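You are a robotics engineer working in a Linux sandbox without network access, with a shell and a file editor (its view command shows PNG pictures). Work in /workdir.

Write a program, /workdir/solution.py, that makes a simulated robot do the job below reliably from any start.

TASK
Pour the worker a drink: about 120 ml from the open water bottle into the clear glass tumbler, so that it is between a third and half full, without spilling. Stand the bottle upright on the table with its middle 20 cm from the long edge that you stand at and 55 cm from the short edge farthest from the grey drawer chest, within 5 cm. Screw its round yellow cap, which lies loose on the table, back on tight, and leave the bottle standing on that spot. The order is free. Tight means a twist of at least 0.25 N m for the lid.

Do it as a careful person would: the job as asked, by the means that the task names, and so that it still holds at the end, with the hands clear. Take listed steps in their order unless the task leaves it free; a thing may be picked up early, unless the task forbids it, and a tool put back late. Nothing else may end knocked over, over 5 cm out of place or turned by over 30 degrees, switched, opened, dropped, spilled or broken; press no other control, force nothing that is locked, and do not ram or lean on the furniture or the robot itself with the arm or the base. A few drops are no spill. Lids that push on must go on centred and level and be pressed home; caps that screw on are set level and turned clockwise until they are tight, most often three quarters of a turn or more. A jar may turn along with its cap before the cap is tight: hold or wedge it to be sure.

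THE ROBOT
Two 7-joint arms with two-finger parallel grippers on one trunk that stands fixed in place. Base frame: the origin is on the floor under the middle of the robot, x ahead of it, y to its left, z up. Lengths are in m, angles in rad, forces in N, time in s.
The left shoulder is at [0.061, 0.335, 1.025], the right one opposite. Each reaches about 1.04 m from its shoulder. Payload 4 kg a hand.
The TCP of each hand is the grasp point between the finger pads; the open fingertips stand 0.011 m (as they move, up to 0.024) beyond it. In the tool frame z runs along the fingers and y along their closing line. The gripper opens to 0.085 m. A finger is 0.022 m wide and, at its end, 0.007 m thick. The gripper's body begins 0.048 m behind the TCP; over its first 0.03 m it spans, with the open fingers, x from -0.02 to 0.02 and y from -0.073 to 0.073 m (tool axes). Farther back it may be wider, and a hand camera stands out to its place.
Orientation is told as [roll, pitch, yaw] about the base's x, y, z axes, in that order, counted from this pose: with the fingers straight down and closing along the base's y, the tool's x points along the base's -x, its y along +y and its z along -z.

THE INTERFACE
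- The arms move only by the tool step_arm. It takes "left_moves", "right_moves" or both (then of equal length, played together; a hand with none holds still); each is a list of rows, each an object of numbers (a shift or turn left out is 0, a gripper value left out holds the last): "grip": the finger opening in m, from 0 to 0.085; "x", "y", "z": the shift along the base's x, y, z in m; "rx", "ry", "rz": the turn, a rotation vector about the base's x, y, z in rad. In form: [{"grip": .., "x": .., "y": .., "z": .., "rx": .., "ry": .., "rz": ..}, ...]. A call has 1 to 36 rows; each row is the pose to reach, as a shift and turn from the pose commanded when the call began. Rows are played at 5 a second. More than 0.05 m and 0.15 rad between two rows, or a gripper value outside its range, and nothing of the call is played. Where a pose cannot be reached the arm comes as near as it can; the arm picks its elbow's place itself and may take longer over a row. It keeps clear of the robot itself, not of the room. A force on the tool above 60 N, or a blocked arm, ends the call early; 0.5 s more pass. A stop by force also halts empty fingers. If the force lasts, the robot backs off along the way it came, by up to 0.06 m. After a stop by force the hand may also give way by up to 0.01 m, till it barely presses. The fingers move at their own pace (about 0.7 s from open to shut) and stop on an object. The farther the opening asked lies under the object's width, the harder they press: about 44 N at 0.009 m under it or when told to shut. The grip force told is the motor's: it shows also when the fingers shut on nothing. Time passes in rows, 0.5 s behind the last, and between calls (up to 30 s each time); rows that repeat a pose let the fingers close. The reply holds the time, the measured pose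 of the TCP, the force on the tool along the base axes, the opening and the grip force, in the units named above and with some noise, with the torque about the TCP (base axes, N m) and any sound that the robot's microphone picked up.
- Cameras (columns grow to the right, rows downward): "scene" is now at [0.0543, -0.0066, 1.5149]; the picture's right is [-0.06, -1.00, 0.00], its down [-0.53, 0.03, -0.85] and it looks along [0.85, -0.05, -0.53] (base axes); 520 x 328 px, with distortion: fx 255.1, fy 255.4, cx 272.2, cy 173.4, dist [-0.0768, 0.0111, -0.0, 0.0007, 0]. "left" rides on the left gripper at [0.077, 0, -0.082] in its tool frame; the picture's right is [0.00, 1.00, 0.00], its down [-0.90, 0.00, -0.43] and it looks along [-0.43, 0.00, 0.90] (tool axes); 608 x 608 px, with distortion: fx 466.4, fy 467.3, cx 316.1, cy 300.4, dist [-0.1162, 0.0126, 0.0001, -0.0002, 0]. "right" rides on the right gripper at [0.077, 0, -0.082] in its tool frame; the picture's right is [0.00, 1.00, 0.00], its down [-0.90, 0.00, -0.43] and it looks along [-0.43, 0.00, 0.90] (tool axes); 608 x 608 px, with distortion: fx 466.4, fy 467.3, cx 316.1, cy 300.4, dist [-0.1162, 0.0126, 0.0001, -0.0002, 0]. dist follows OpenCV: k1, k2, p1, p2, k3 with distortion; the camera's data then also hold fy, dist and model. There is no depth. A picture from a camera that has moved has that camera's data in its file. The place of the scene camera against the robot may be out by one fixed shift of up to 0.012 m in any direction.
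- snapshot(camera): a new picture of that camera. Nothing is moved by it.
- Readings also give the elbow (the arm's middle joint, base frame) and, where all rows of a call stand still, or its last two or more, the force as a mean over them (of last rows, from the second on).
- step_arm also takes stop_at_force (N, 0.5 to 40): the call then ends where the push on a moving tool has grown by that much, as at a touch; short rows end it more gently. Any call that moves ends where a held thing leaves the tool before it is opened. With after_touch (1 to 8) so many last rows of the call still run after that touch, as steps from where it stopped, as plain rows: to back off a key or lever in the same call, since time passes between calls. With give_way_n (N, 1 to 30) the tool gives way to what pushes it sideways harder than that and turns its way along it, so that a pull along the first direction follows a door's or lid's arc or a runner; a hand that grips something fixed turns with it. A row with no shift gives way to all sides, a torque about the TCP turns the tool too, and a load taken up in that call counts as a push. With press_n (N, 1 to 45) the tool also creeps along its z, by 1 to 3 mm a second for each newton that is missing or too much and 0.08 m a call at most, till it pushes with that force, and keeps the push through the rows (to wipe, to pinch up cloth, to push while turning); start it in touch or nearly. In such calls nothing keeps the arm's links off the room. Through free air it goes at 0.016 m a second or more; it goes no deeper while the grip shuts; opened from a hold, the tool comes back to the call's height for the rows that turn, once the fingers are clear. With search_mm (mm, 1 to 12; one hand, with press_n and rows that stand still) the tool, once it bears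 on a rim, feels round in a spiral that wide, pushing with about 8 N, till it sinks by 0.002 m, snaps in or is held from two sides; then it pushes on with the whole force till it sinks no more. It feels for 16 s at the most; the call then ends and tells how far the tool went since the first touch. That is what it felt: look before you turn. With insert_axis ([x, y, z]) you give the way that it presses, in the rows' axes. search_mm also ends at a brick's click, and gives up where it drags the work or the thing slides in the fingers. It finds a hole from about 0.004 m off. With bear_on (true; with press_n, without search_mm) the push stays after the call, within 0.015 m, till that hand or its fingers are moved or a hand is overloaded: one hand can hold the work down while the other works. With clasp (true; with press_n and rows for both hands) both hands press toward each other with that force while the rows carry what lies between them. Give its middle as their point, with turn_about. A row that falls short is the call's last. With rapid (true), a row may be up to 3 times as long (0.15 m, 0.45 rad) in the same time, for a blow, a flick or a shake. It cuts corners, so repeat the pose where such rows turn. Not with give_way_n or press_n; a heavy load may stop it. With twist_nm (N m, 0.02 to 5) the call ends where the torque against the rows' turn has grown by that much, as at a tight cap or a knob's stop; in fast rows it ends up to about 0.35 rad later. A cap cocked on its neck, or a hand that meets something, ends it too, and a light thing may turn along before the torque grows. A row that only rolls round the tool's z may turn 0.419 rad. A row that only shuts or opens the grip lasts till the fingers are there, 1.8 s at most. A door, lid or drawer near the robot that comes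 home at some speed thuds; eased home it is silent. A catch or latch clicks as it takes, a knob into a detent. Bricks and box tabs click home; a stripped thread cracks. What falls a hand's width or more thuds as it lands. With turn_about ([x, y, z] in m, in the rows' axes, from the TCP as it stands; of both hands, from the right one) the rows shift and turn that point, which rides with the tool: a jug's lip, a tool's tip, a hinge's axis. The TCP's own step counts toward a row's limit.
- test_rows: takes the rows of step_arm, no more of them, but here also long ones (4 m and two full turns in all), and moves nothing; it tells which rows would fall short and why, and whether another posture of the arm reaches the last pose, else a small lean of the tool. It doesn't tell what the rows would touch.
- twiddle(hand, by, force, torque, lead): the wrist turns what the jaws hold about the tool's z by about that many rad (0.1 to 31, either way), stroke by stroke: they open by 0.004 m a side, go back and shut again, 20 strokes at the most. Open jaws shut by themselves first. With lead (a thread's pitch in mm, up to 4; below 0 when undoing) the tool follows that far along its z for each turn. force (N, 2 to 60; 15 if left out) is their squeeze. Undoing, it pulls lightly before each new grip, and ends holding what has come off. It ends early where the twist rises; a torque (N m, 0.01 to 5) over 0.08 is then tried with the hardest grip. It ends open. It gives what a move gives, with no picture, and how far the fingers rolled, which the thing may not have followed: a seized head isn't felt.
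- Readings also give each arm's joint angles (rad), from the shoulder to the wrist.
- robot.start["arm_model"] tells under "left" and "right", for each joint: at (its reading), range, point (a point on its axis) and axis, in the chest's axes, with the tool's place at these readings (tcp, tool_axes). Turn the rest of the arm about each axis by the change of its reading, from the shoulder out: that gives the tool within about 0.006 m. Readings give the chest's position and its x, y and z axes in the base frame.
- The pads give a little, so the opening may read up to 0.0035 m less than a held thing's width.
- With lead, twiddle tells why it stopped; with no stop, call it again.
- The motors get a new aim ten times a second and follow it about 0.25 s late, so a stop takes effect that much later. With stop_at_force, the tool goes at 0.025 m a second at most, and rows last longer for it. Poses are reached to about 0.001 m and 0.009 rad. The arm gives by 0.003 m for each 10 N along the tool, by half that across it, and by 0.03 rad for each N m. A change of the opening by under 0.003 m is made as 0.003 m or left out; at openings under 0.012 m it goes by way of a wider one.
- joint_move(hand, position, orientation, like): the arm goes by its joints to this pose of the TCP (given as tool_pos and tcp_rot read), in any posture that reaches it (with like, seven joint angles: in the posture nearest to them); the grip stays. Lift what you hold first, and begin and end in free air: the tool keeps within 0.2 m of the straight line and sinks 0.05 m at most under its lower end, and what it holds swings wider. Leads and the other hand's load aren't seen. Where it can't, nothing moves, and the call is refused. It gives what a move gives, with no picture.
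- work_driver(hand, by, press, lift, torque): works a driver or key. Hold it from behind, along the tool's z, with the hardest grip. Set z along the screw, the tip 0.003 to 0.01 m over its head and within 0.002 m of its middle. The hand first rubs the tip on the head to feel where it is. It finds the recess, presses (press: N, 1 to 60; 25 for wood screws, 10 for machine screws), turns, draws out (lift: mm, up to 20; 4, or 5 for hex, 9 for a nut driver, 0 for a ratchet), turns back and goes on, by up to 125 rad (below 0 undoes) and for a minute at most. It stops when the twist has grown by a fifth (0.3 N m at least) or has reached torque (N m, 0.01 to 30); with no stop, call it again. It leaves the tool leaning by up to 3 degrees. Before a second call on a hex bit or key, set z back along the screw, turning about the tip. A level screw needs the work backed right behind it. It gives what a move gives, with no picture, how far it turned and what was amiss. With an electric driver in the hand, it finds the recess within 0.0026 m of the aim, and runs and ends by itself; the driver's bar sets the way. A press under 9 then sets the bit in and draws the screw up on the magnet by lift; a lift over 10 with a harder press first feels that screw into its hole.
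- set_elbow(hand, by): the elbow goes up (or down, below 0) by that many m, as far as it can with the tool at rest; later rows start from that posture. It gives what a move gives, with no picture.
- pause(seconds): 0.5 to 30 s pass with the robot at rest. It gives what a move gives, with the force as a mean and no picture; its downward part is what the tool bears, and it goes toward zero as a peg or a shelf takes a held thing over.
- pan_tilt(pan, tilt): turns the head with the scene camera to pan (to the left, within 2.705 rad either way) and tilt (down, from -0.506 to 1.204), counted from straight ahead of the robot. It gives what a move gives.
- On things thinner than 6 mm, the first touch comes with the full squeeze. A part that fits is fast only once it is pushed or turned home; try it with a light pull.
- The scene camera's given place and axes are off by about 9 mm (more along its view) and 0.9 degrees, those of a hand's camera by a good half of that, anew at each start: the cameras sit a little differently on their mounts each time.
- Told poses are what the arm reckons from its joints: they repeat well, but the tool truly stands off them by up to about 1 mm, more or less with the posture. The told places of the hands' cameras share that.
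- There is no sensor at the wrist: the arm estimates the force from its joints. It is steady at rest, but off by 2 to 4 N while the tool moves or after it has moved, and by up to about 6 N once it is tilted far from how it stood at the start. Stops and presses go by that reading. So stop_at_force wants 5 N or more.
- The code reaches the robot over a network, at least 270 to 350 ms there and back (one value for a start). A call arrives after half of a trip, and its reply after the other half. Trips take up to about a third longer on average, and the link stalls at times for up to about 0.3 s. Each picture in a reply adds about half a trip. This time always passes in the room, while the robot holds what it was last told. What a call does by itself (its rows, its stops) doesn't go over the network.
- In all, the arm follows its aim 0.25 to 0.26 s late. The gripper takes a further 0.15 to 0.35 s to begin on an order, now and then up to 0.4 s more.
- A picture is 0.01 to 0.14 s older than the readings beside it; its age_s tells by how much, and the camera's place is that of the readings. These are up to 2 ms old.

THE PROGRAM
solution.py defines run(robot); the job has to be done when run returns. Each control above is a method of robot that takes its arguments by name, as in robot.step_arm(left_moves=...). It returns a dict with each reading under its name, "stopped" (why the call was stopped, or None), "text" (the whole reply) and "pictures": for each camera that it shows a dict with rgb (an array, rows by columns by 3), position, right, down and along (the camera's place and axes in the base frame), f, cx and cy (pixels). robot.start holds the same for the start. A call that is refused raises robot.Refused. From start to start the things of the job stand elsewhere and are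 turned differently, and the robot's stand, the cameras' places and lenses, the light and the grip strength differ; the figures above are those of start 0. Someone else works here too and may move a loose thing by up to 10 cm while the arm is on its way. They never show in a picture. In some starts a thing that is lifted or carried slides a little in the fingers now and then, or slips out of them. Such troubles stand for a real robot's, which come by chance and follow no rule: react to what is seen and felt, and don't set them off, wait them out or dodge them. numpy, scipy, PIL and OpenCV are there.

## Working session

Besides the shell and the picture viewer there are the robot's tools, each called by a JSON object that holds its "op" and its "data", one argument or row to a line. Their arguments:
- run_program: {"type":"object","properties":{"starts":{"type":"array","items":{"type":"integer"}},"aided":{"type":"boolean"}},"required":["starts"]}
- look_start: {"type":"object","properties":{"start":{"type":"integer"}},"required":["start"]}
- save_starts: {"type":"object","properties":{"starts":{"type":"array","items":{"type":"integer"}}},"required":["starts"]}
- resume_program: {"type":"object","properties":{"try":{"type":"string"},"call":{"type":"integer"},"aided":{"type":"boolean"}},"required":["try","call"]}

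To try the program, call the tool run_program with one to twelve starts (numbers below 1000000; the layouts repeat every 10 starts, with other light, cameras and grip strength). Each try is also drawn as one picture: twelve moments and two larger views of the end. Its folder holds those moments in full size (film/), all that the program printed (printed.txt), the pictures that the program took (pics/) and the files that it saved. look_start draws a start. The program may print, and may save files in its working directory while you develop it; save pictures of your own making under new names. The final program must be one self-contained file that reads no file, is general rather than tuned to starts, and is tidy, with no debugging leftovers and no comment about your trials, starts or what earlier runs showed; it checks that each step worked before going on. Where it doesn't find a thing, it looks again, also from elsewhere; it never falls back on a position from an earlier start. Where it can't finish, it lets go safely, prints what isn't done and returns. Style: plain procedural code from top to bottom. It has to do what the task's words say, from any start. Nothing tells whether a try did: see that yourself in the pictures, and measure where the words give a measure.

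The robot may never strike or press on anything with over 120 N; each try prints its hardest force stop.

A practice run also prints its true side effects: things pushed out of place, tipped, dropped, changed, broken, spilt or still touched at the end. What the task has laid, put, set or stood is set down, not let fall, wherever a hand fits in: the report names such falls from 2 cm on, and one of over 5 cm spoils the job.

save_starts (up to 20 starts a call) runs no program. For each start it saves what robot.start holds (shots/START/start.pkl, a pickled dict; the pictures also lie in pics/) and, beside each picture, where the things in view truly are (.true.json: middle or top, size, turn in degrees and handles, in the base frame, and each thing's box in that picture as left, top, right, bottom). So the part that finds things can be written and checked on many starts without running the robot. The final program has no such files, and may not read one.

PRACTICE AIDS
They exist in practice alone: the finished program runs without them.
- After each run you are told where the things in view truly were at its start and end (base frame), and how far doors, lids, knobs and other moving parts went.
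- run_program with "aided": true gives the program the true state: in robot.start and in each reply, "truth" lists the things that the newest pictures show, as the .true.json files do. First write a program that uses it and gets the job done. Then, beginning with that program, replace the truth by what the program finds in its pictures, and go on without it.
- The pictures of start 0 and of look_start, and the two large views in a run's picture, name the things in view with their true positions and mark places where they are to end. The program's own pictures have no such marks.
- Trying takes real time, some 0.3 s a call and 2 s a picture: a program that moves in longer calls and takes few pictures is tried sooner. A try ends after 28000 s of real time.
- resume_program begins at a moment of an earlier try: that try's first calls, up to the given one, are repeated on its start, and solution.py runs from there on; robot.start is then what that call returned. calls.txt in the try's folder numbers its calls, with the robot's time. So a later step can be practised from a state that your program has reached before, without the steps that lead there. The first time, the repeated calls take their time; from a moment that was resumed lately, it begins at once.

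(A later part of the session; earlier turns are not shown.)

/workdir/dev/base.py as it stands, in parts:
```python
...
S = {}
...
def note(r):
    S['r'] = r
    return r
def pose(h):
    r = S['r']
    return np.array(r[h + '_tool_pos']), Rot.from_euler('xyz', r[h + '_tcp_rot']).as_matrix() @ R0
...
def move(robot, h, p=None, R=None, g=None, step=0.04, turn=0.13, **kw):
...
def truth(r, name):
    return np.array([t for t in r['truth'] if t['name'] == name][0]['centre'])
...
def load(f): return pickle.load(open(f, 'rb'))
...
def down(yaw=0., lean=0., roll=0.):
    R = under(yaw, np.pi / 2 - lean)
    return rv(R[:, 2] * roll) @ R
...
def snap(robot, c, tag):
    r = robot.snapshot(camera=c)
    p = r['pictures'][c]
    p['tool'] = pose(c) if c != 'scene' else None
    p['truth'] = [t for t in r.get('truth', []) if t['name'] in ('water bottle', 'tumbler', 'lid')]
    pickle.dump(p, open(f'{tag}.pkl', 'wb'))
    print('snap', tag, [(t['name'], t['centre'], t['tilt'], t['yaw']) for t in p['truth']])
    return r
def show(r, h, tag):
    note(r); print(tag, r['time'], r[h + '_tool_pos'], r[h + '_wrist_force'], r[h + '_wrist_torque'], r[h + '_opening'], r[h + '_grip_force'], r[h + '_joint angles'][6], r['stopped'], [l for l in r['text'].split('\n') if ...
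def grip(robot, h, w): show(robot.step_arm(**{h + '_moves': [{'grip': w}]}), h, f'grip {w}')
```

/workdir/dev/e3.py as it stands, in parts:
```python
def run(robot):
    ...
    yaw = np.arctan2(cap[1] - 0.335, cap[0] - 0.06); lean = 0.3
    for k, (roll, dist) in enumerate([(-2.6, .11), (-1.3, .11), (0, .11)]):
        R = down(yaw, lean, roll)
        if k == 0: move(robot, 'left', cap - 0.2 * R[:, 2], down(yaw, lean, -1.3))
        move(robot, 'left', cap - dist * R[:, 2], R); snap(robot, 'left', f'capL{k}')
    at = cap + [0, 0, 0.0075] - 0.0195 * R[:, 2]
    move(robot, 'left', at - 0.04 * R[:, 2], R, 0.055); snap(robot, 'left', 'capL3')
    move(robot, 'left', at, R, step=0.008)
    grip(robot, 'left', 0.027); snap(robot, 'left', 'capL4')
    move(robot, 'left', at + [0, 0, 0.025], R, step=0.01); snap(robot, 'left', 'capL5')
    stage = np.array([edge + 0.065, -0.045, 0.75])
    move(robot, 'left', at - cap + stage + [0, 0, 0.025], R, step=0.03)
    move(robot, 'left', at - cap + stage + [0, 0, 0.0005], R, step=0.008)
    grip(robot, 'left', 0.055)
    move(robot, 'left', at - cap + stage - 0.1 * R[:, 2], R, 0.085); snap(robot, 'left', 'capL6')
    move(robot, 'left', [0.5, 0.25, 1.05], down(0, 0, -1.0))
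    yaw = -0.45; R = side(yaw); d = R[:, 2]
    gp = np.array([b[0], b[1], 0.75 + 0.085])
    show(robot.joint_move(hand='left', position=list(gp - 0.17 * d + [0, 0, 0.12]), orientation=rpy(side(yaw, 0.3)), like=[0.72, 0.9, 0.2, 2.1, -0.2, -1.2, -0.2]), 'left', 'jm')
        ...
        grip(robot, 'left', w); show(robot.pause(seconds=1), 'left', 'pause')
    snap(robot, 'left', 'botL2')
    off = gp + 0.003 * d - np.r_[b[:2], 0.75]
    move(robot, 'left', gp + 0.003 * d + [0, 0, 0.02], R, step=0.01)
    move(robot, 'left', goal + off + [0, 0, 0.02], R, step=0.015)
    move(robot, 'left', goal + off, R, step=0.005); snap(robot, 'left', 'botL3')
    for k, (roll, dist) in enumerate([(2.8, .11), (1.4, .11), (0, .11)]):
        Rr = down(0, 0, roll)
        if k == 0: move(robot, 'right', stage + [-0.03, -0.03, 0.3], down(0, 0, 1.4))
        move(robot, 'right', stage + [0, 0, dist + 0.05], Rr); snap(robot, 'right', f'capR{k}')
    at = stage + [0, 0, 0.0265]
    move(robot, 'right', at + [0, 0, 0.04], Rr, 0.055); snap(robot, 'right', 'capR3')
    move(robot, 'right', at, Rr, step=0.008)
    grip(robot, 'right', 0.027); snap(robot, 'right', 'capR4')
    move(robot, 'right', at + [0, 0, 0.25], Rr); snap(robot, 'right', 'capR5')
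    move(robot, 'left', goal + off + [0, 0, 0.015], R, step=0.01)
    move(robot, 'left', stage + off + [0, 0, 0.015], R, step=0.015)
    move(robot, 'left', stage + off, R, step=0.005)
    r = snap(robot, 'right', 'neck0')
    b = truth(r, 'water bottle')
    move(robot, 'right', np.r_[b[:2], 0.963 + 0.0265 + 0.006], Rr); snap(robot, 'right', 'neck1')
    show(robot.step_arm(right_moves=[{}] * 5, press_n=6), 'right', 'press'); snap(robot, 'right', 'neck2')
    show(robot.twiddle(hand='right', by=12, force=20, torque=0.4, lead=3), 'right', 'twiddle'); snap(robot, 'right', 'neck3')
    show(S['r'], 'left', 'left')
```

View /workdir/pics/m.png

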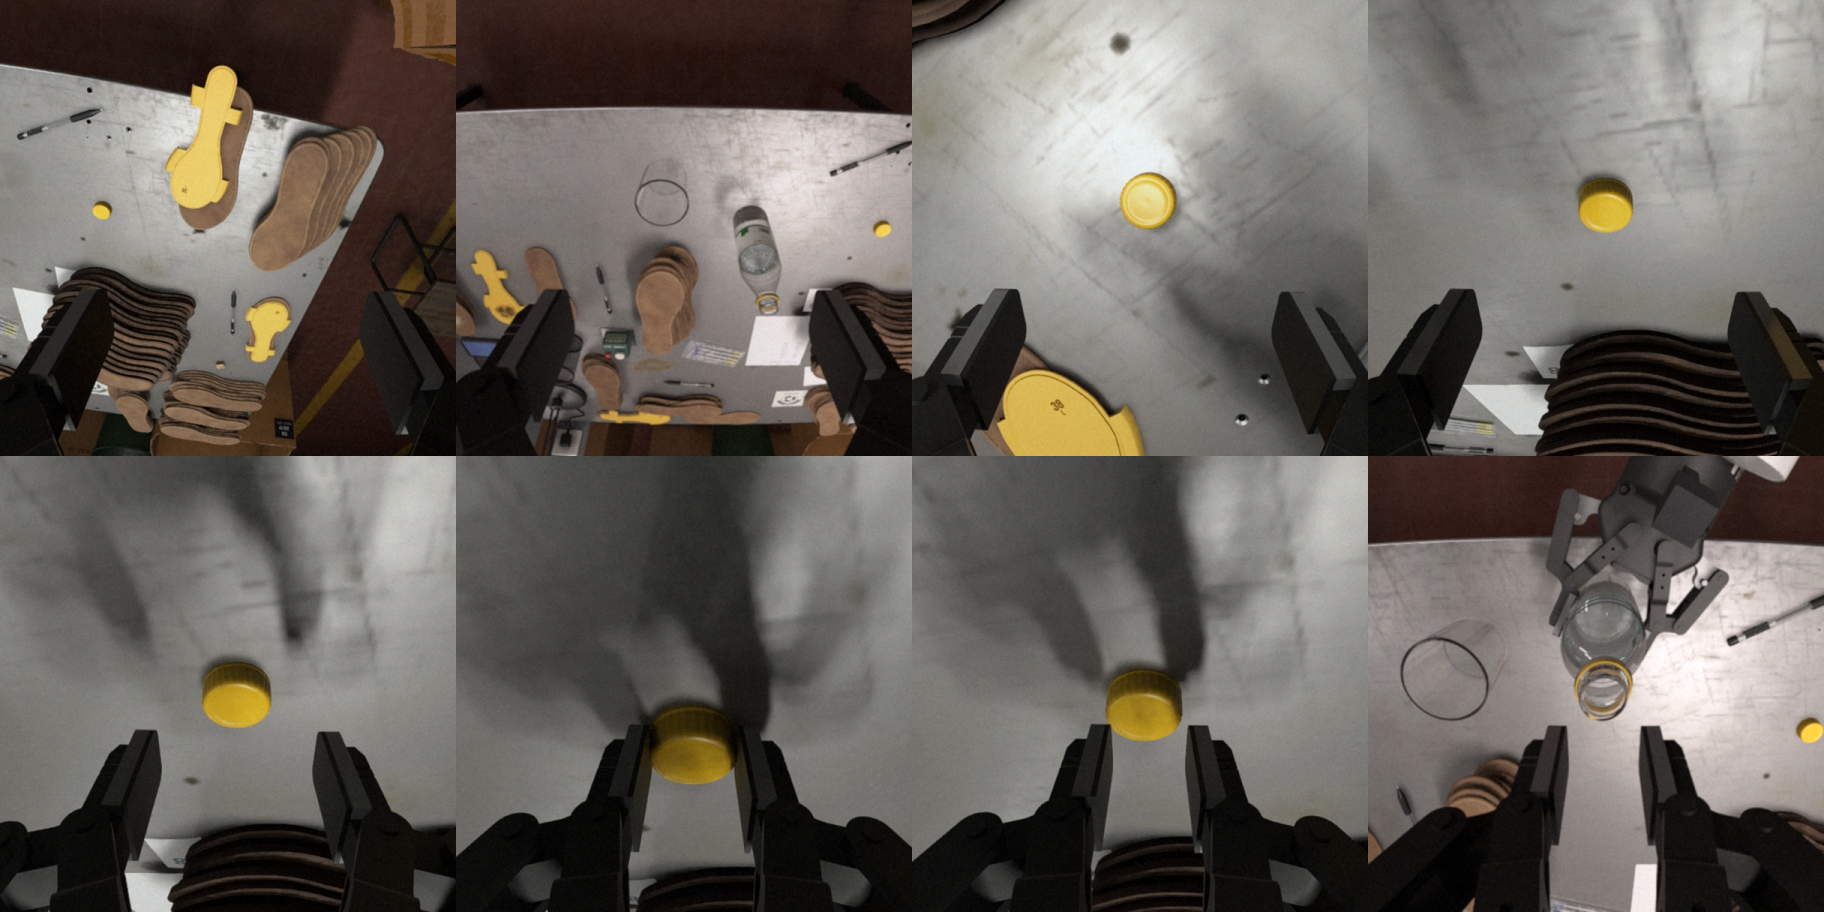

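```bash
cd /workdir; cat > dev/e4.py <<'EOF'
def run(robot):
    note(robot.start)
    spot = [t for t in robot.start['truth'] if 'spot' in t['name']][0]['top']
    edge = spot[0] - 0.25
    cap = np.array([spot[0] - 0.03, spot[1] - 0.01, 0.75])
    for w in [0.085, 0.05, 0.031]:
        move(robot, 'left', [edge + 0.06, 0.02, 0.84], down(0, 0, -0.5), w)
        move(robot, 'left', [edge + 0.06, 0.02, 0.785], down(0, 0, -0.5), w)
        for k in range(9):
            show(robot.step_arm(left_moves=[{'z': -0.003}] * 3), 'left', f'w {w}')
            if S['r']['left_wrist_force'][2] > 12: break
    move(robot, 'left', [edge + 0.06, 0.1, 0.9], down(0, 0, -0.5), 0.055)
    yaw = np.arctan2(cap[1] - 0.335, cap[0] - 0.06); lean = 0.3
    R = down(yaw, lean)
    at = cap + [0, 0, 0.0075] - 0.0195 * R[:, 2]
    move(robot, 'left', at - 0.04 * R[:, 2], R, 0.055)
    for i in range(3):
        cap = truth(snap(robot, 'left', 'capL3'), 'lid'); at = cap + [0, 0, 0.001] - 0.0195 * R[:, 2]
        move(robot, 'left', at, R, step=0.008)
        grip(robot, 'left', [0.027, 0.024, 0.02][i])
        move(robot, 'left', at + [0, 0, 0.025], R, step=0.01); snap(robot, 'left', f'capL5{i}')
        move(robot, 'left', at + [0, 0, 0.0005], R, step=0.01)
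        grip(robot, 'left', 0.055)
        move(robot, 'left', at - 0.04 * R[:, 2], R, 0.055)
EOF
cat dev/base.py dev/e4.py > solution.py; cat > dev/log.sh <<'EOF'
sed -e 's/err \[[^]]*\] \[[^]]*\]//' -e "s/('water bottle'/(B/; s/('tumbler', [^)]*), //; s/\[\"[a-z]* joints allow[^\"]*\"\]//; s/None \[\] \[[^]]*\]//" $1/printed.txt | cut -c1-${2:-200}
EOF
```

```text
(no output)
```

{"op": "run_program", "data": {
  "starts": [0],
  "aided": true
}}

```text
start 0: the program ran to its end; ended at 82 s after 55 calls; force stops 0; side effects: none; picture: runs/006_start0/film.png
truly, at the start (base frame, m): water bottle middle [0.803, -0.036, 0.856], turned 128.0 degrees; tumbler middle [0.714, -0.185, 0.796], turned -122.0 degrees; table marking spot top [0.85, 0.23, 0.75], turned -90.0 degrees
truly, at the end (base frame, m): water bottle middle [0.803, -0.036, 0.856], turned 128.0 degrees; tumbler middle [0.714, -0.185, 0.796], turned -122.0 degrees; table marking spot top [0.85, 0.23, 0.75], turned -90.0 degrees; lid middle [0.82, 0.22, 0.756], turned -89.0 degrees; pen middle [0.674, 0.158, 0.755], turned -63.0 degrees; left marking template middle [0.665, 0.375, 0.759], turned -5.0 degrees; left insole middle [0.701, 0.397, 0.755], turned -3.0 degrees; wedge insole middle [1.026, 0.267, 0.79], turned -100.0 degrees; wedge insole middle [1.022, 0.279, 0.774], turned -98.0 degrees; wedge insole middle [1.019, 0.28, 0.759], turned -97.0 degrees; wedge insole middle [1.026, 0.276, 0.767], turned -95.0 degrees; wedge insole middle [1.03, 0.271, 0.782], turned -96.0 degrees; wedge insole middle [1.033, 0.269, 0.797], turned -101.0 degrees; wedge insole middle [1.037, 0.262, 0.812], turned -102.0 degrees; wedge insole middle [1.04, 0.265, 0.805], turned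 -98.0 degrees; wedge insole middle [1.044, 0.264, 0.82], turned -101.0 degrees
 0.01] 0.0311 29.8 2.936 None ["left joints allow a turn about the tool's z of: [0.175, -6.283]"]
move left t 66.6 [0.814  0.2207 0.8005] err [-0.0003 -0.0002 -0.0001] [-0.0019  0.0003  0.0052] None [] [0.009, 1.15, -0.401, 0.817, 0.449, 0.937, 2.951] F [-0.8, 0.2, -0.9] [-0.06, -0.08, -0.01] 0.0311 29.5
snap capL51 [('water bottle', [0.803, -0.036, 0.856], 0, 128.0), ('tumbler', [0.714, -0.185, 0.796], 0, -122.0), ('lid', [0.819, 0.22, 0.781], 0, -90.0)]
move left t 68.7 [0.8148 0.2214 0.7764] err [0.0005 0.0005 0.0003] [ 0.0066 -0.001  -0.0041] None [] [0.005, 1.182, -0.398, 0.827, 0.454, 0.894, 2.941] F [-0.1, -2.4, 0.7] [0.17, 0.12, 0.22] 0.0311 29.3
grip 0.055 70.3 [0.8145, 0.221, 0.7759] [-0.2, -1.6, 0.2] [0.08, 0.14, 0.31] 0.0551 0.1 2.939 None ["left joints allow a turn about the tool's z of: [0.175, -6.283]"]
move left t 71.3 [0.8022 0.2229 0.8117] err [-0.0004  0.0003 -0.0021] [-0.0023 -0.0027 -0.0038] None [] [0.009, 1.101, -0.374, 0.883, 0.419, 0.916, 2.941] F [-0.1, -0.4, -1.7] [0.04, -0.1, 0.08] 0.0551 0.0
snap capL3 [('water bottle', [0.803, -0.036, 0.856], 0, 128.0), ('tumbler', [0.714, -0.185, 0.796], 0, -122.0), ('lid', [0.82, 0.22, 0.756], 0, -89.0)]
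move left t 73.8 [0.8145 0.2203 0.7782] err [ 0.0002 -0.0006  0.0026] [-0.0019  0.0003  0.0042] None [] [0.017, 1.175, -0.37, 0.831, 0.431, 0.89, 2.955] F [-1.2, -0.7, -1.0] [-0.03, -0.15, 0.18] 0.0551 0.0
grip 0.02 75.5 [0.8142, 0.2208, 0.7783] [-0.5, -0.8, -1.4] [-0.07, -0.07, 0.14] 0.0311 42.3 2.955 None ["left joints allow a turn about the tool's z of: [0.175, -6.283]"]
move left t 77.0 [0.8149 0.2212 0.8003] err [ 0.0006  0.0003 -0.0003] [-0.0016  0.0023  0.0042] None [] [0.016, 1.148, -0.379, 0.817, 0.426, 0.93, 2.964] F [-1.4, -0.8, 1.2] [0.09, 0.11, 0.03] 0.0311 42.6
snap capL52 [('water bottle', [0.803, -0.036, 0.856], 0, 128.0), ('tumbler', [0.714, -0.185, 0.796], 0, -122.0), ('lid', [0.82, 0.221, 0.779], 0, -89.0)]
move left t 79.0 [0.8145 0.2207 0.7783] err [ 0.0002 -0.0002  0.0022] [-0.0016  0.0023 -0.0038] None [] [0.019, 1.175, -0.37, 0.831, 0.433, 0.89, 2.943] F [0.2, 1.1, 1.4] [-0.23, -0.05, 0.18] 0.0311 42.7
grip 0.055 80.5 [0.8142, 0.2206, 0.776] [0.5, -2.6, -0.8] [0.19, 0.01, 0.09] 0.0551 0.1 2.946 None ["left joints allow a turn about the tool's z of: [0.175, -6.283]"]
move left t 81.7 [0.802  0.2229 0.812 ] err [-0.0006  0.0003 -0.0018] [-0.0022 -0.0017  0.0042] None [] [0.003, 1.101, -0.384, 0.887, 0.429, 0.915, 2.946] F [1.4, -0.7, -1.8] [0.06, 0.27, 0.24] 0.0551 0.1
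```

```bash
cd /workdir; sh dev/log.sh runs/006_start0 150 | head -46 | grep -v '^move left t [0-9.]* \[0.6'
```

```text
w 0.085 5.5 [0.6596, 0.0204, 0.7815] [0.5, -1.0, 0.9] [0.17, 0.25, 0.15] 0.0851 0.0 2.054 None 
w 0.085 7.1 [0.6596, 0.0205, 0.7786] [-0.7, -1.6, 1.8] [0.17, -0.14, 0.13] 0.0851 0.2 2.053 None 
w 0.085 8.5 [0.6598, 0.0204, 0.7755] [0.0, -1.0, 0.8] [0.05, -0.06, 0.08] 0.0851 0.1 2.053 None 
w 0.085 10.1 [0.6597, 0.0203, 0.7728] [-0.9, -1.2, 0.8] [-0.04, 0.03, 0.23] 0.0851 0.0 2.053 None 
w 0.085 11.6 [0.6597, 0.0206, 0.7697] [0.4, -1.2, 1.4] [0.0, 0.08, 0.15] 0.0851 0.1 2.053 None 
w 0.085 13.0 [0.6591, 0.0206, 0.7668] [0.1, -2.3, 1.6] [0.14, -0.05, -0.02] 0.0851 0.1 2.049 None 
w 0.085 14.5 [0.6592, 0.0202, 0.7635] [0.0, -1.3, 0.3] [0.12, 0.05, 0.23] 0.0851 0.0 2.049 None 
w 0.085 16.0 [0.6594, 0.0203, 0.7608] [-0.1, -0.6, 2.4] [0.11, 0.07, 0.24] 0.0851 0.3 2.049 None 
w 0.085 17.5 [0.6595, 0.0203, 0.7608] [-1.4, 0.3, 6.1] [0.11, 0.15, 0.25] 0.0851 0.3 2.049 None 
w 0.05 22.6 [0.6603, 0.0203, 0.782] [-0.7, -0.1, 0.5] [-0.07, -0.18, 0.1] 0.05 0.0 2.058 None 
w 0.05 24.0 [0.6604, 0.0203, 0.779] [0.6, -0.6, 2.1] [-0.06, 0.12, -0.03] 0.05 0.0 2.058 None 
w 0.05 25.6 [0.6604, 0.0201, 0.776] [-1.0, 0.2, 1.4] [-0.12, -0.14, 0.12] 0.05 0.0 2.056 None 
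w 0.05 27.1 [0.6605, 0.02, 0.773] [-0.2, 0.1, 0.8] [-0.28, -0.21, 0.12] 0.05 0.0 2.056 None 
w 0.05 28.6 [0.6608, 0.0197, 0.7708] [-1.2, -0.9, 4.3] [0.05, 0.02, 0.07] 0.05 0.6 2.056 None 
w 0.05 30.1 [0.6609, 0.0196, 0.7708] [-1.4, -0.9, 8.2] [0.14, 0.06, 0.09] 0.0503 1.1 2.065 None 
w 0.05 31.7 [0.6609, 0.0195, 0.7707] [-2.9, -0.1, 12.1] [0.17, 0.1, 0.1] 0.0503 1.8 2.065 None 
w 0.031 35.7 [0.661, 0.0202, 0.7815] [-0.2, 0.0, -0.3] [0.07, -0.02, 0.31] 0.0311 0.0 2.073 None 
w 0.031 37.2 [0.6608, 0.0204, 0.7788] [-1.1, -0.2, 0.3] [-0.12, -0.13, 0.02] 0.0311 0.0 2.073 None 
w 0.031 38.7 [0.6602, 0.0203, 0.7756] [-1.4, -0.3, 1.2] [-0.11, -0.21, 0.16] 0.0311 0.1 2.072 None 
w 0.031 40.2 [0.6603, 0.0201, 0.7735] [-2.2, -0.3, 2.5] [-0.19, -0.13, 0.18] 0.0311 0.1 2.07 None 
w 0.031 41.9 [0.6604, 0.0199, 0.7734] [-3.5, 0.2, 6.8] [-0.13, -0.09, 0.23] 0.0311 0.6 2.07 None 
w 0.031 43.3 [0.6605, 0.0197, 0.7734] [-5.3, 1.3, 11.0] [-0.08, -0.01, 0.23] 0.0314 1.6 2.07 None 
w 0.031 45.5 [0.6611, 0.0184, 0.7736] [-4.8, 0.9, 14.5] [0.06, 0.08, 0.03] 0.0285 1.7 2.07 None 
move left t 49.6 [0.8036 0.2231 0.8144]   F [-0.1, -1.1, -1.2] [-0.04, -0.13, 0.22] 0.0555 0.1
snap capL3 [(B, [0.803, -0.036, 0.856], 0, 128.0), ('lid', [0.82, 0.22, 0.756], 0, -90.0)]
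move left t 52.3 [0.8143 0.2206 0.7753]   F [-1.8, -0.4, -0.6] [-0.18, -0.27, 0.18] 0.0555 0.1
grip 0.027 54.4 [0.8143, 0.2206, 0.7758] [-1.3, -1.1, -0.6] [0.12, -0.08, 0.16] 0.0311 17.4 2.948 None 
move left t 55.9 [0.8142 0.2213 0.8012]   F [0.0, 0.6, -1.4] [-0.07, 0.01, -0.1] 0.0311 17.2
snap capL50 [(B, [0.803, -0.036, 0.856], 0, 128.0), ('lid', [0.82, 0.221, 0.782], 0, -90.0)]
move left t 58.0 [0.8143 0.2212 0.7759]   F [-1.3, -1.4, -0.4] [0.08, -0.25, 0.27] 0.0311 16.6
grip 0.055 59.6 [0.8141, 0.2203, 0.7757] [-1.8, -1.1, -0.5] [0.03, -0.26, 0.08] 0.0555 0.1 2.934 None 
move left t 60.9 [0.8023 0.2229 0.8136]   F [-0.9, -1.5, -1.1] [0.03, -0.32, 0.15] 0.0555 0.0
snap capL3 [(B, [0.803, -0.036, 0.856], 0, 128.0), ('lid', [0.82, 0.22, 0.756], 0, -89.0)]
move left t 63.4 [0.8139 0.221  0.7748]   F [-1.3, -1.3, -1.4] [0.13, -0.1, 0.06] 0.0555 0.0
grip 0.024 65.1 [0.8149, 0.221, 0.7759] [-2.1, -0.8, -0.7] [0.14, -0.4, 0.01] 0.0311 29.8 2.936 None 
move left t 66.6 [0.814  0.2207 0.8005]   F [-0.8, 0.2, -0.9] [-0.06, -0.08, -0.01] 0.0311 29.5
snap capL51 [(B, [0.803, -0.036, 0.856], 0, 128.0), ('lid', [0.819, 0.22, 0.781], 0, -90.0)]
move left t 68.7 [0.8148 0.2214 0.7764]   F [-0.1, -2.4, 0.7] [0.17, 0.12, 0.22] 0.0311 29.3
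grip 0.055 70.3 [0.8145, 0.221, 0.7759] [-0.2, -1.6, 0.2] [0.08, 0.14, 0.31] 0.0551 0.1 2.939 None 
```

```bash
cd /workdir; python3 - <<'EOF'
s=open('dev/e3.py').read()
s=s.replace("""    grip(robot, 'left', 0.027); snap(robot, 'left', 'capL4')
    move(robot, 'left', at + [0, 0, 0.025], R, step=0.01); snap(robot, 'left', 'capL5')
""","""    grip(robot, 'left', 0.024); snap(robot, 'left', 'capL4')
    r = move(robot, 'left', at + [0, 0, 0.025], R, step=0.01); r2 = snap(robot, 'left', 'capL5')
    if r['stopped']:
        cap = truth(r2, 'lid') * [1, 1, 0] + [0, 0, 0.75]; at = cap + [0, 0, 0.0075] - 0.0195 * R[:, 2]
        move(robot, 'left', at - 0.04 * R[:, 2], R, 0.055); move(robot, 'left', at, R, step=0.008); grip(robot, 'left', 0.024)
        move(robot, 'left', at + [0, 0, 0.025], R, step=0.01)
""")
s=s.replace("edge + 0.065, -0.045","edge + 0.05, -0.07").replace("grip(robot, 'right', 0.027)","grip(robot, 'right', 0.024)")
s=s.replace("at + [0, 0, 0.25], Rr","at + [0, 0, 0.235], Rr").replace("stage + off, R, step=0.005","stage + off - [0, 0, .003], R, step=0.005")
s=s.replace("[{}] * 5, press_n=6","[{}] * 12, press_n=6").replace("stage + [-0.03, -0.03, 0.3]","stage + [-0.03, -0.03, 0.25]")
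s=s.replace("""    at = stage + [0, 0, 0.0265]""","""    at = np.r_[truth(snap(robot, 'right', 'capR2'), 'lid')[:2], 0.7765]""")
open('dev/e3.py','w').write(s)
EOF
cat dev/base.py dev/e3.py > solution.py
```

```text
(no output)
```

{"op": "run_program", "data": {
  "starts": [0],
  "aided": true
}}

```text
start 0: the program ran to its end; ended at 136 s after 68 calls; force stops 0; side effects: bottle is still touched; picture: runs/007_start0/film.png
truly, at the start (base frame, m): water bottle middle [0.803, -0.036, 0.856], turned 128.0 degrees; tumbler middle [0.714, -0.185, 0.796], turned -122.0 degrees; table marking spot top [0.85, 0.23, 0.75], turned -90.0 degrees
truly, at the end (base frame, m): water bottle middle [0.651, -0.07, 0.857], turned 131.0 degrees; tumbler middle [0.714, -0.185, 0.796], turned -122.0 degrees; lid middle [0.651, -0.07, 0.96], turned 1.0 degrees; pen middle [0.674, 0.158, 0.755], turned -63.0 degrees; marked left insole middle [0.982, -0.196, 0.805], turned -179.0 degrees; marked left insole middle [0.984, -0.177, 0.768], turned -178.0 degrees; marked left insole middle [0.989, -0.203, 0.818], turned 177.0 degrees; marked left insole middle [0.991, -0.191, 0.793], turned -179.0 degrees; marked left insole middle [0.996, -0.193, 0.799], turned -180.0 degrees; marked left insole middle [0.995, -0.201, 0.812], turned 177.0 degrees; marked left insole middle [0.995, -0.206, 0.824], turned 176.0 degrees; marked left insole middle [0.999, -0.183, 0.775], turned -179.0 degrees; marked left insole middle [0.999, -0.175, 0.761], turned -173.0 degrees; marked left insole middle [1.0, -0.187, 0.787], turned -177.0 degrees; marked left insole middle [1.0, -0.17, 0.756], turned -176.0 degrees; marked left insole middle [1.005, -0.181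, 0.781], turned -177.0 degrees
757], 0, -90.0)]
move right t 102.5 [ 0.6508 -0.0706  1.0113] err [-0.0002 -0.0006 -0.0002] [ 0.    -0.003 -0.004] None [] [0.417, 0.916, 0.026, 0.525, -0.023, 1.702, 2.74] F [-1.5, -3.4, -0.6] [0.39, -0.08, 0.02] 0.0314 25.8
snap capR5 [('water bottle', [0.802, 0.1, 0.857], 0, 129.0), ('tumbler', [0.714, -0.185, 0.796], 0, -122.0), ('lid', [0.651, -0.07, 0.992], 0, -90.0)]
move left t 104.3 [0.8025 0.0986 0.8491] err [-0.0002 -0.0001 -0.0009] [-0.0017  0.0006  0.0026] None [] [0.323, 1.262, 0.185, 1.653, 0.187, -1.375, -0.213] F [-1.0, 0.9, -6.2] [-0.16, -0.37, -0.07] 0.0573 14.2
move left t 108.5 [ 0.6525 -0.0713  0.8507] err [-0.0002  0.      0.0007] [ 0.0002 -0.0001  0.0026] None [] [0.686, 1.232, -0.019, 1.862, -0.239, -1.529, 0.031] F [-1.2, -0.5, -6.4] [-0.18, -0.35, 0.1] 0.0573 13.4
move left t 110.1 [ 0.6534 -0.0715  0.8356] err [ 0.0007 -0.0002  0.0036] [-0.     -0.0002 -0.0064] None [] [0.689, 1.272, -0.023, 1.834, -0.251, -1.543, 0.03] F [-0.5, 1.7, 0.5] [-0.05, -0.27, -0.01] 0.0573 14.4
snap neck0 [('water bottle', [0.652, -0.071, 0.857], 0, 131.0), ('tumbler', [0.714, -0.185, 0.796], 0, -122.0), ('lid', [0.651, -0.07, 0.992], 0, -90.0)]
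move right t 112.0 [ 0.6519 -0.0705  0.9958] err [-0.0001  0.0005  0.0003] [0.    0.005 0.004] None [] [0.419, 0.906, 0.024, 0.599, -0.016, 1.632, 2.733] F [0.5, -0.8, 1.8] [0.01, 0.29, 0.01] 0.0314 26.1
snap neck1 [('water bottle', [0.652, -0.071, 0.857], 0, 131.0), ('tumbler', [0.714, -0.185, 0.796], 0, -122.0), ('lid', [0.652, -0.071, 0.976], 1, -90.0)]
press 115.8 [0.6521, -0.071, 0.9825] [-0.1, -1.4, 6.1] [0.05, 0.17, 0.07] 0.0314 26.6 2.733 None ["right joints allow a turn about the tool's z of: [6.109, -0.349]"]
snap neck2 [('water bottle', [0.652, -0.071, 0.857], 0, 131.0), ('tumbler', [0.714, -0.185, 0.796], 0, -122.0), ('lid', [0.652, -0.071, 0.963], 0, -90.0)]
twiddle 135.7 [0.6514, -0.0712, 0.9798] [-2.1, -1.2, -0.4] [0.2, -0.12, -0.02] 0.0474 0.1 -0.763 the twist at the wrist rose to the torque asked for ['fingers rolled: 4.311', 'strokes: 3', 'stopped: the twist at the wrist rose to the torque asked for']
snap neck3 [('water bottle', [0.651, -0.07, 0.857], 0, 131.0), ('tumbler', [0.714, -0.185, 0.796], 0, -122.0), ('lid', [0.651, -0.07, 0.96], 0, 1.0)]
left 135.7 [0.6533, -0.0713, 0.8338] [0.1, -1.2, 2.3] [-0.01, -0.05, 0.2] 0.0573 13.1 0.026 the twist at the wrist rose to the torque asked for ['fingers rolled: 4.311', 'strokes: 3', 'stopped: the twist at the wrist rose to the torque asked for']
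```

```bash
cd /workdir; python3 -c "
import cv2,numpy as np,pickle
d='runs/007_start0/'
L=lambda n: pickle.load(open(d+n+'.pkl','rb'))['rgb'][...,::-1]
cv2.imwrite('pics/m.png',cv2.resize(np.vstack([np.hstack([L(n) for n in r]) for r in (('botL0','botL1','botL2','capR4'),('neck0','neck1','neck2','neck3'))]),None,fx=.75,fy=.75,interpolation=cv2.INTER_AREA))
"; cat runs/007_start0/calls.txt | tail -12
```

```text
57 102.5 s step_arm
58 102.8 s snapshot
59 104.3 s step_arm
60 108.5 s step_arm
61 110.1 s step_arm
62 110.6 s snapshot
63 112.0 s step_arm
64 112.3 s snapshot
65 115.8 s step_arm
66 116.2 s snapshot
67 135.7 s twiddle
68 136.1 s snapshot
```

View /workdir/pics/m.png

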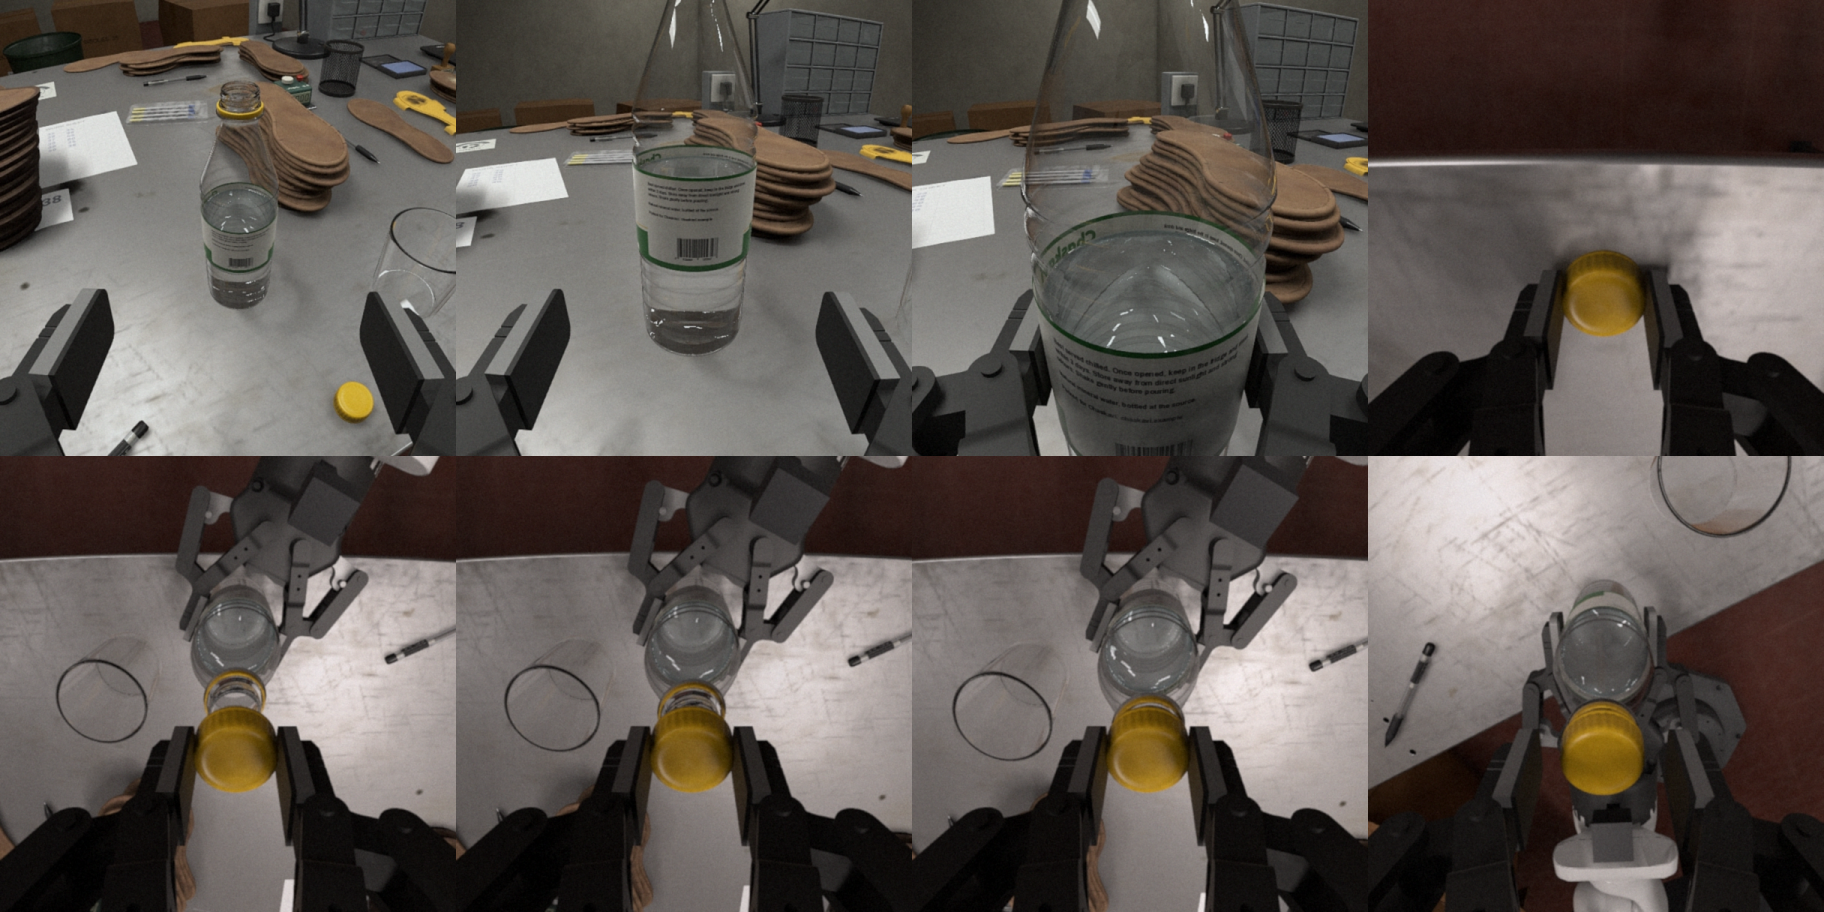

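```bash
cd /workdir; cat > dev/e5.py <<'EOF'
def run(robot):
    note(robot.pause(seconds=0.5))
    p0, R = pose('right')
    for off, kw in [(0.0015, {}), (0.003, {}), (0.005, {}), (0.004, dict(search_mm=5))]:
        move(robot, 'right', p0, R)
        move(robot, 'right', p0 + [0, off, -0.004], R)
        show(robot.step_arm(right_moves=[{}] * 12, press_n=6, **kw), 'right', f'press {off}'); snap(robot, 'right', 'neck2')
        print(S['r']['left_wrist_force'], S['r']['left_tool_pos'])
    show(robot.twiddle(hand='right', by=12, force=20, torque=0.45, lead=3), 'right', 'twiddle'); snap(robot, 'right', 'neck3')
    show(robot.step_arm(right_moves=[{'grip': 0.0}] * 6), 'right', 'grip')
    for k in range(8):
        show(robot.step_arm(right_moves=[{'rz': -0.01}, {'rz': -0.02}, {'rz': -0.02}, {'rz': -0.02}]), 'right', 'turn'); print(S['r']['left_wrist_torque'])
        if k in (3, 7): snap(robot, 'right', 'neck3')
        if S['r']['right_wrist_torque'][2] > 0.6: break
EOF
cat dev/base.py dev/e5.py > solution.py
```

```text
(no output)
```

{"op": "resume_program", "data": {
  "try": "runs/007_start0",
  "call": 64,
  "aided": true
}}

```text
start 0: the program ran to its end; ended at 187 s after 30 calls; force stops 0; side effects: bottle is still touched; bottle/cap is still touched; picture: runs/008_start0/film.png
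truly, at the start (base frame, m): water bottle middle [0.803, -0.036, 0.856], turned 128.0 degrees; tumbler middle [0.714, -0.185, 0.796], turned -122.0 degrees; table marking spot top [0.85, 0.23, 0.75], turned -90.0 degrees
truly, at the end (base frame, m): water bottle middle [0.65, -0.068, 0.857], turned 127.0 degrees; tumbler middle [0.714, -0.185, 0.796], turned -122.0 degrees; table marking spot top [0.85, 0.23, 0.75], turned -90.0 degrees; lid middle [0.652, -0.069, 0.96], turned -8.0 degrees; pen middle [0.674, 0.158, 0.755], turned -63.0 degrees; marked left insole middle [0.982, -0.196, 0.805], turned -179.0 degrees; marked left insole middle [0.984, -0.177, 0.768], turned -178.0 degrees; marked left insole middle [0.991, -0.191, 0.793], turned -179.0 degrees; marked left insole middle [0.989, -0.203, 0.818], turned 177.0 degrees; marked left insole middle [0.996, -0.193, 0.799], turned -180.0 degrees; marked left insole middle [0.995, -0.201, 0.812], turned 177.0 degrees; marked left insole middle [0.995, -0.206, 0.824], turned 176.0 degrees; marked left insole middle [0.999, -0.183, 0.775], turned -179.0 degrees; marked left insole middle [0.999, -0.175, 0.761], turned -173.0 degrees; marked left insole middle [1.0, -0.187, 0.787], turned -177.0 degrees; marked left insole middle [1.0, -0.17, 0.756], turned -176.0 degrees
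185, 0.796], 0, -122.0), ('lid', [0.655, -0.069, 0.963], 1, -89.0)]
[0.6, 0.8, -2.1] [0.6541, -0.0702, 0.8329]
twiddle 167.9 [0.6539, -0.069, 0.9806] [-0.5, -0.3, -1.2] [0.0, -0.01, -0.09] 0.0474 0.0 -0.834 the twist at the wrist rose to the torque asked for ['fingers rolled: 4.311', 'strokes: 3', 'stopped: the twist at the wrist rose to the torque asked for']
snap neck3 [('water bottle', [0.651, -0.069, 0.857], 1, 134.0), ('tumbler', [0.714, -0.185, 0.796], 0, -122.0), ('lid', [0.652, -0.069, 0.96], 1, 0.0)]
grip 171.3 [0.6539, -0.069, 0.9806] [-1.0, -0.8, 0.0] [0.05, -0.06, -0.04] 0.0311 43.8 -0.831 None ["right joints allow a turn about the tool's z of: [2.269, -4.014]"]
turn 173.0 [0.6538, -0.069, 0.9806] [-0.7, -1.7, -0.5] [0.11, 0.06, 0.23] 0.0311 43.9 -0.841 None ["right joints allow a turn about the tool's z of: [2.269, -4.189]"]
[-0.26, -0.37, -0.42]
turn 174.8 [0.6538, -0.069, 0.9806] [-1.0, -1.8, -0.6] [0.2, 0.05, 0.35] 0.0311 43.4 -0.852 None ["right joints allow a turn about the tool's z of: [2.269, -4.189]"]
[-0.26, -0.28, -0.56]
turn 176.5 [0.6536, -0.0689, 0.9807] [-1.2, -1.3, -1.2] [0.19, 0.08, 0.37] 0.0311 43.6 -0.871 None ["right joints allow a turn about the tool's z of: [2.269, -4.189]"]
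[-0.29, -0.28, -0.6]
turn 178.2 [0.6534, -0.0687, 0.9807] [-1.8, -1.1, -2.2] [0.12, 0.0, 0.33] 0.0311 43.8 -0.892 None ["right joints allow a turn about the tool's z of: [2.269, -4.189]"]
[-0.24, -0.19, -0.65]
snap neck3 [('water bottle', [0.651, -0.068, 0.857], 1, 131.0), ('tumbler', [0.714, -0.185, 0.796], 0, -122.0), ('lid', [0.652, -0.068, 0.96], 1, -3.0)]
turn 180.7 [0.6535, -0.0686, 0.9807] [-2.0, -1.1, -1.0] [0.11, -0.04, 0.3] 0.0311 43.0 -0.908 None ["right joints allow a turn about the tool's z of: [2.269, -4.189]"]
[-0.23, -0.21, -0.64]
turn 182.3 [0.6535, -0.0685, 0.9808] [-1.9, -0.5, -0.7] [0.12, 0.05, 0.3] 0.0311 43.7 -0.934 None ["right joints allow a turn about the tool's z of: [2.269, -4.189]"]
[-0.34, -0.15, -0.54]
turn 184.2 [0.6532, -0.0689, 0.9808] [-1.4, -2.5, -0.3] [0.23, 0.48, 0.38] 0.0311 43.7 -0.951 None ["right joints allow a turn about the tool's z of: [2.094, -4.189]"]
[-0.3, -0.25, -0.61]
turn 185.9 [0.6535, -0.0692, 0.9808] [-1.4, -2.8, -1.2] [0.27, 0.45, 0.28] 0.0314 43.7 -0.974 None ["right joints allow a turn about the tool's z of: [2.094, -4.189]"]
[-0.18, -0.31, -0.6]
snap neck3 [('water bottle', [0.65, -0.068, 0.857], 1, 127.0), ('tumbler', [0.714, -0.185, 0.796], 0, -122.0), ('lid', [0.652, -0.069, 0.96], 1, -8.0)]
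```

```bash
cd /workdir; sh dev/log.sh runs/008_start0 260 | head -22
```

```text
move right t 115.0 [ 0.6518 -0.0707  0.9955]   F [0.4, -1.2, 1.8] [0.07, 0.28, 0.01] 0.0314 26.4
move right t 116.2 [ 0.6517 -0.0696  0.9916]   F [-0.3, -0.9, 0.8] [0.0, 0.1, 0.1] 0.0314 26.3
press 0.0015 119.5 [0.652, -0.0691, 0.9887] [-1.3, 0.0, 5.6] [-0.24, 0.0, 0.09] 0.0314 26.7 2.73 None 
snap neck2 [(B, [0.652, -0.071, 0.857], 0, 131.0), ('lid', [0.652, -0.069, 0.969], 1, -90.0)]
[0.0, 1.7, 0.9] [0.6534, -0.0716, 0.8352]
move right t 121.1 [ 0.6513 -0.0711  0.9901]   F [0.0, -0.6, -0.9] [0.05, 0.15, 0.05] 0.0314 26.2
move right t 122.2 [ 0.6519 -0.068   0.9908]   F [0.9, 0.2, 0.5] [-0.12, 0.24, 0.02] 0.0314 26.4
press 0.003 125.5 [0.6523, -0.068, 0.9888] [-0.3, -1.1, 6.2] [-0.08, 0.34, 0.06] 0.0314 26.5 2.73 None 
snap neck2 [(B, [0.652, -0.071, 0.857], 0, 131.0), ('lid', [0.652, -0.068, 0.97], 0, -90.0)]
[0.1, 1.8, 0.0] [0.6533, -0.0716, 0.8352]
move right t 127.2 [ 0.652  -0.071   0.9909]   F [-0.9, -0.6, -1.0] [-0.03, 0.09, -0.03] 0.0314 26.2
move right t 128.4 [ 0.6512 -0.0655  0.9917]   F [0.1, 0.1, -1.0] [-0.13, 0.08, -0.01] 0.0314 26.6
press 0.005 131.6 [0.651, -0.0652, 0.9889] [-0.2, -1.4, 4.9] [0.03, 0.19, -0.03] 0.0314 26.6 2.723 None 
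snap neck2 [(B, [0.652, -0.071, 0.856], 0, 131.0), ('lid', [0.651, -0.065, 0.97], 0, -90.0)]
[-0.1, 1.7, -0.1] [0.6532, -0.0716, 0.8352]
move right t 133.2 [ 0.6518 -0.0709  0.9912]   F [-0.8, -0.8, 0.0] [0.2, -0.1, -0.1] 0.0314 26.0
move right t 134.3 [ 0.6521 -0.0669  0.9917]   F [-0.9, -0.9, -1.1] [0.27, -0.19, -0.11] 0.0314 26.3
press 0.004 148.0 [0.6562, -0.0688, 0.9827] [-1.1, -0.9, -0.7] [0.08, 0.07, -0.01] 0.0314 26.5 2.723 stopped in row 12 (right hand): it sank and bears again, or is held from two sides; the commanded pose is now the measured one ["right joints allow a turn abou
snap neck2 [(B, [0.653, -0.069, 0.857], 1, 135.0), ('lid', [0.655, -0.069, 0.963], 1, -89.0)]
[0.6, 0.8, -2.1] [0.6541, -0.0702, 0.8329]
twiddle 167.9 [0.6539, -0.069, 0.9806] [-0.5, -0.3, -1.2] [0.0, -0.01, -0.09] 0.0474 0.0 -0.834 the twist at the wrist rose to the torque asked for ['fingers rolled: 4.311', 'strokes: 3', 'stopped: the twist at the wrist rose to the torque asked for']
snap neck3 [(B, [0.651, -0.069, 0.857], 1, 134.0), ('lid', [0.652, -0.069, 0.96], 1, 0.0)]
```

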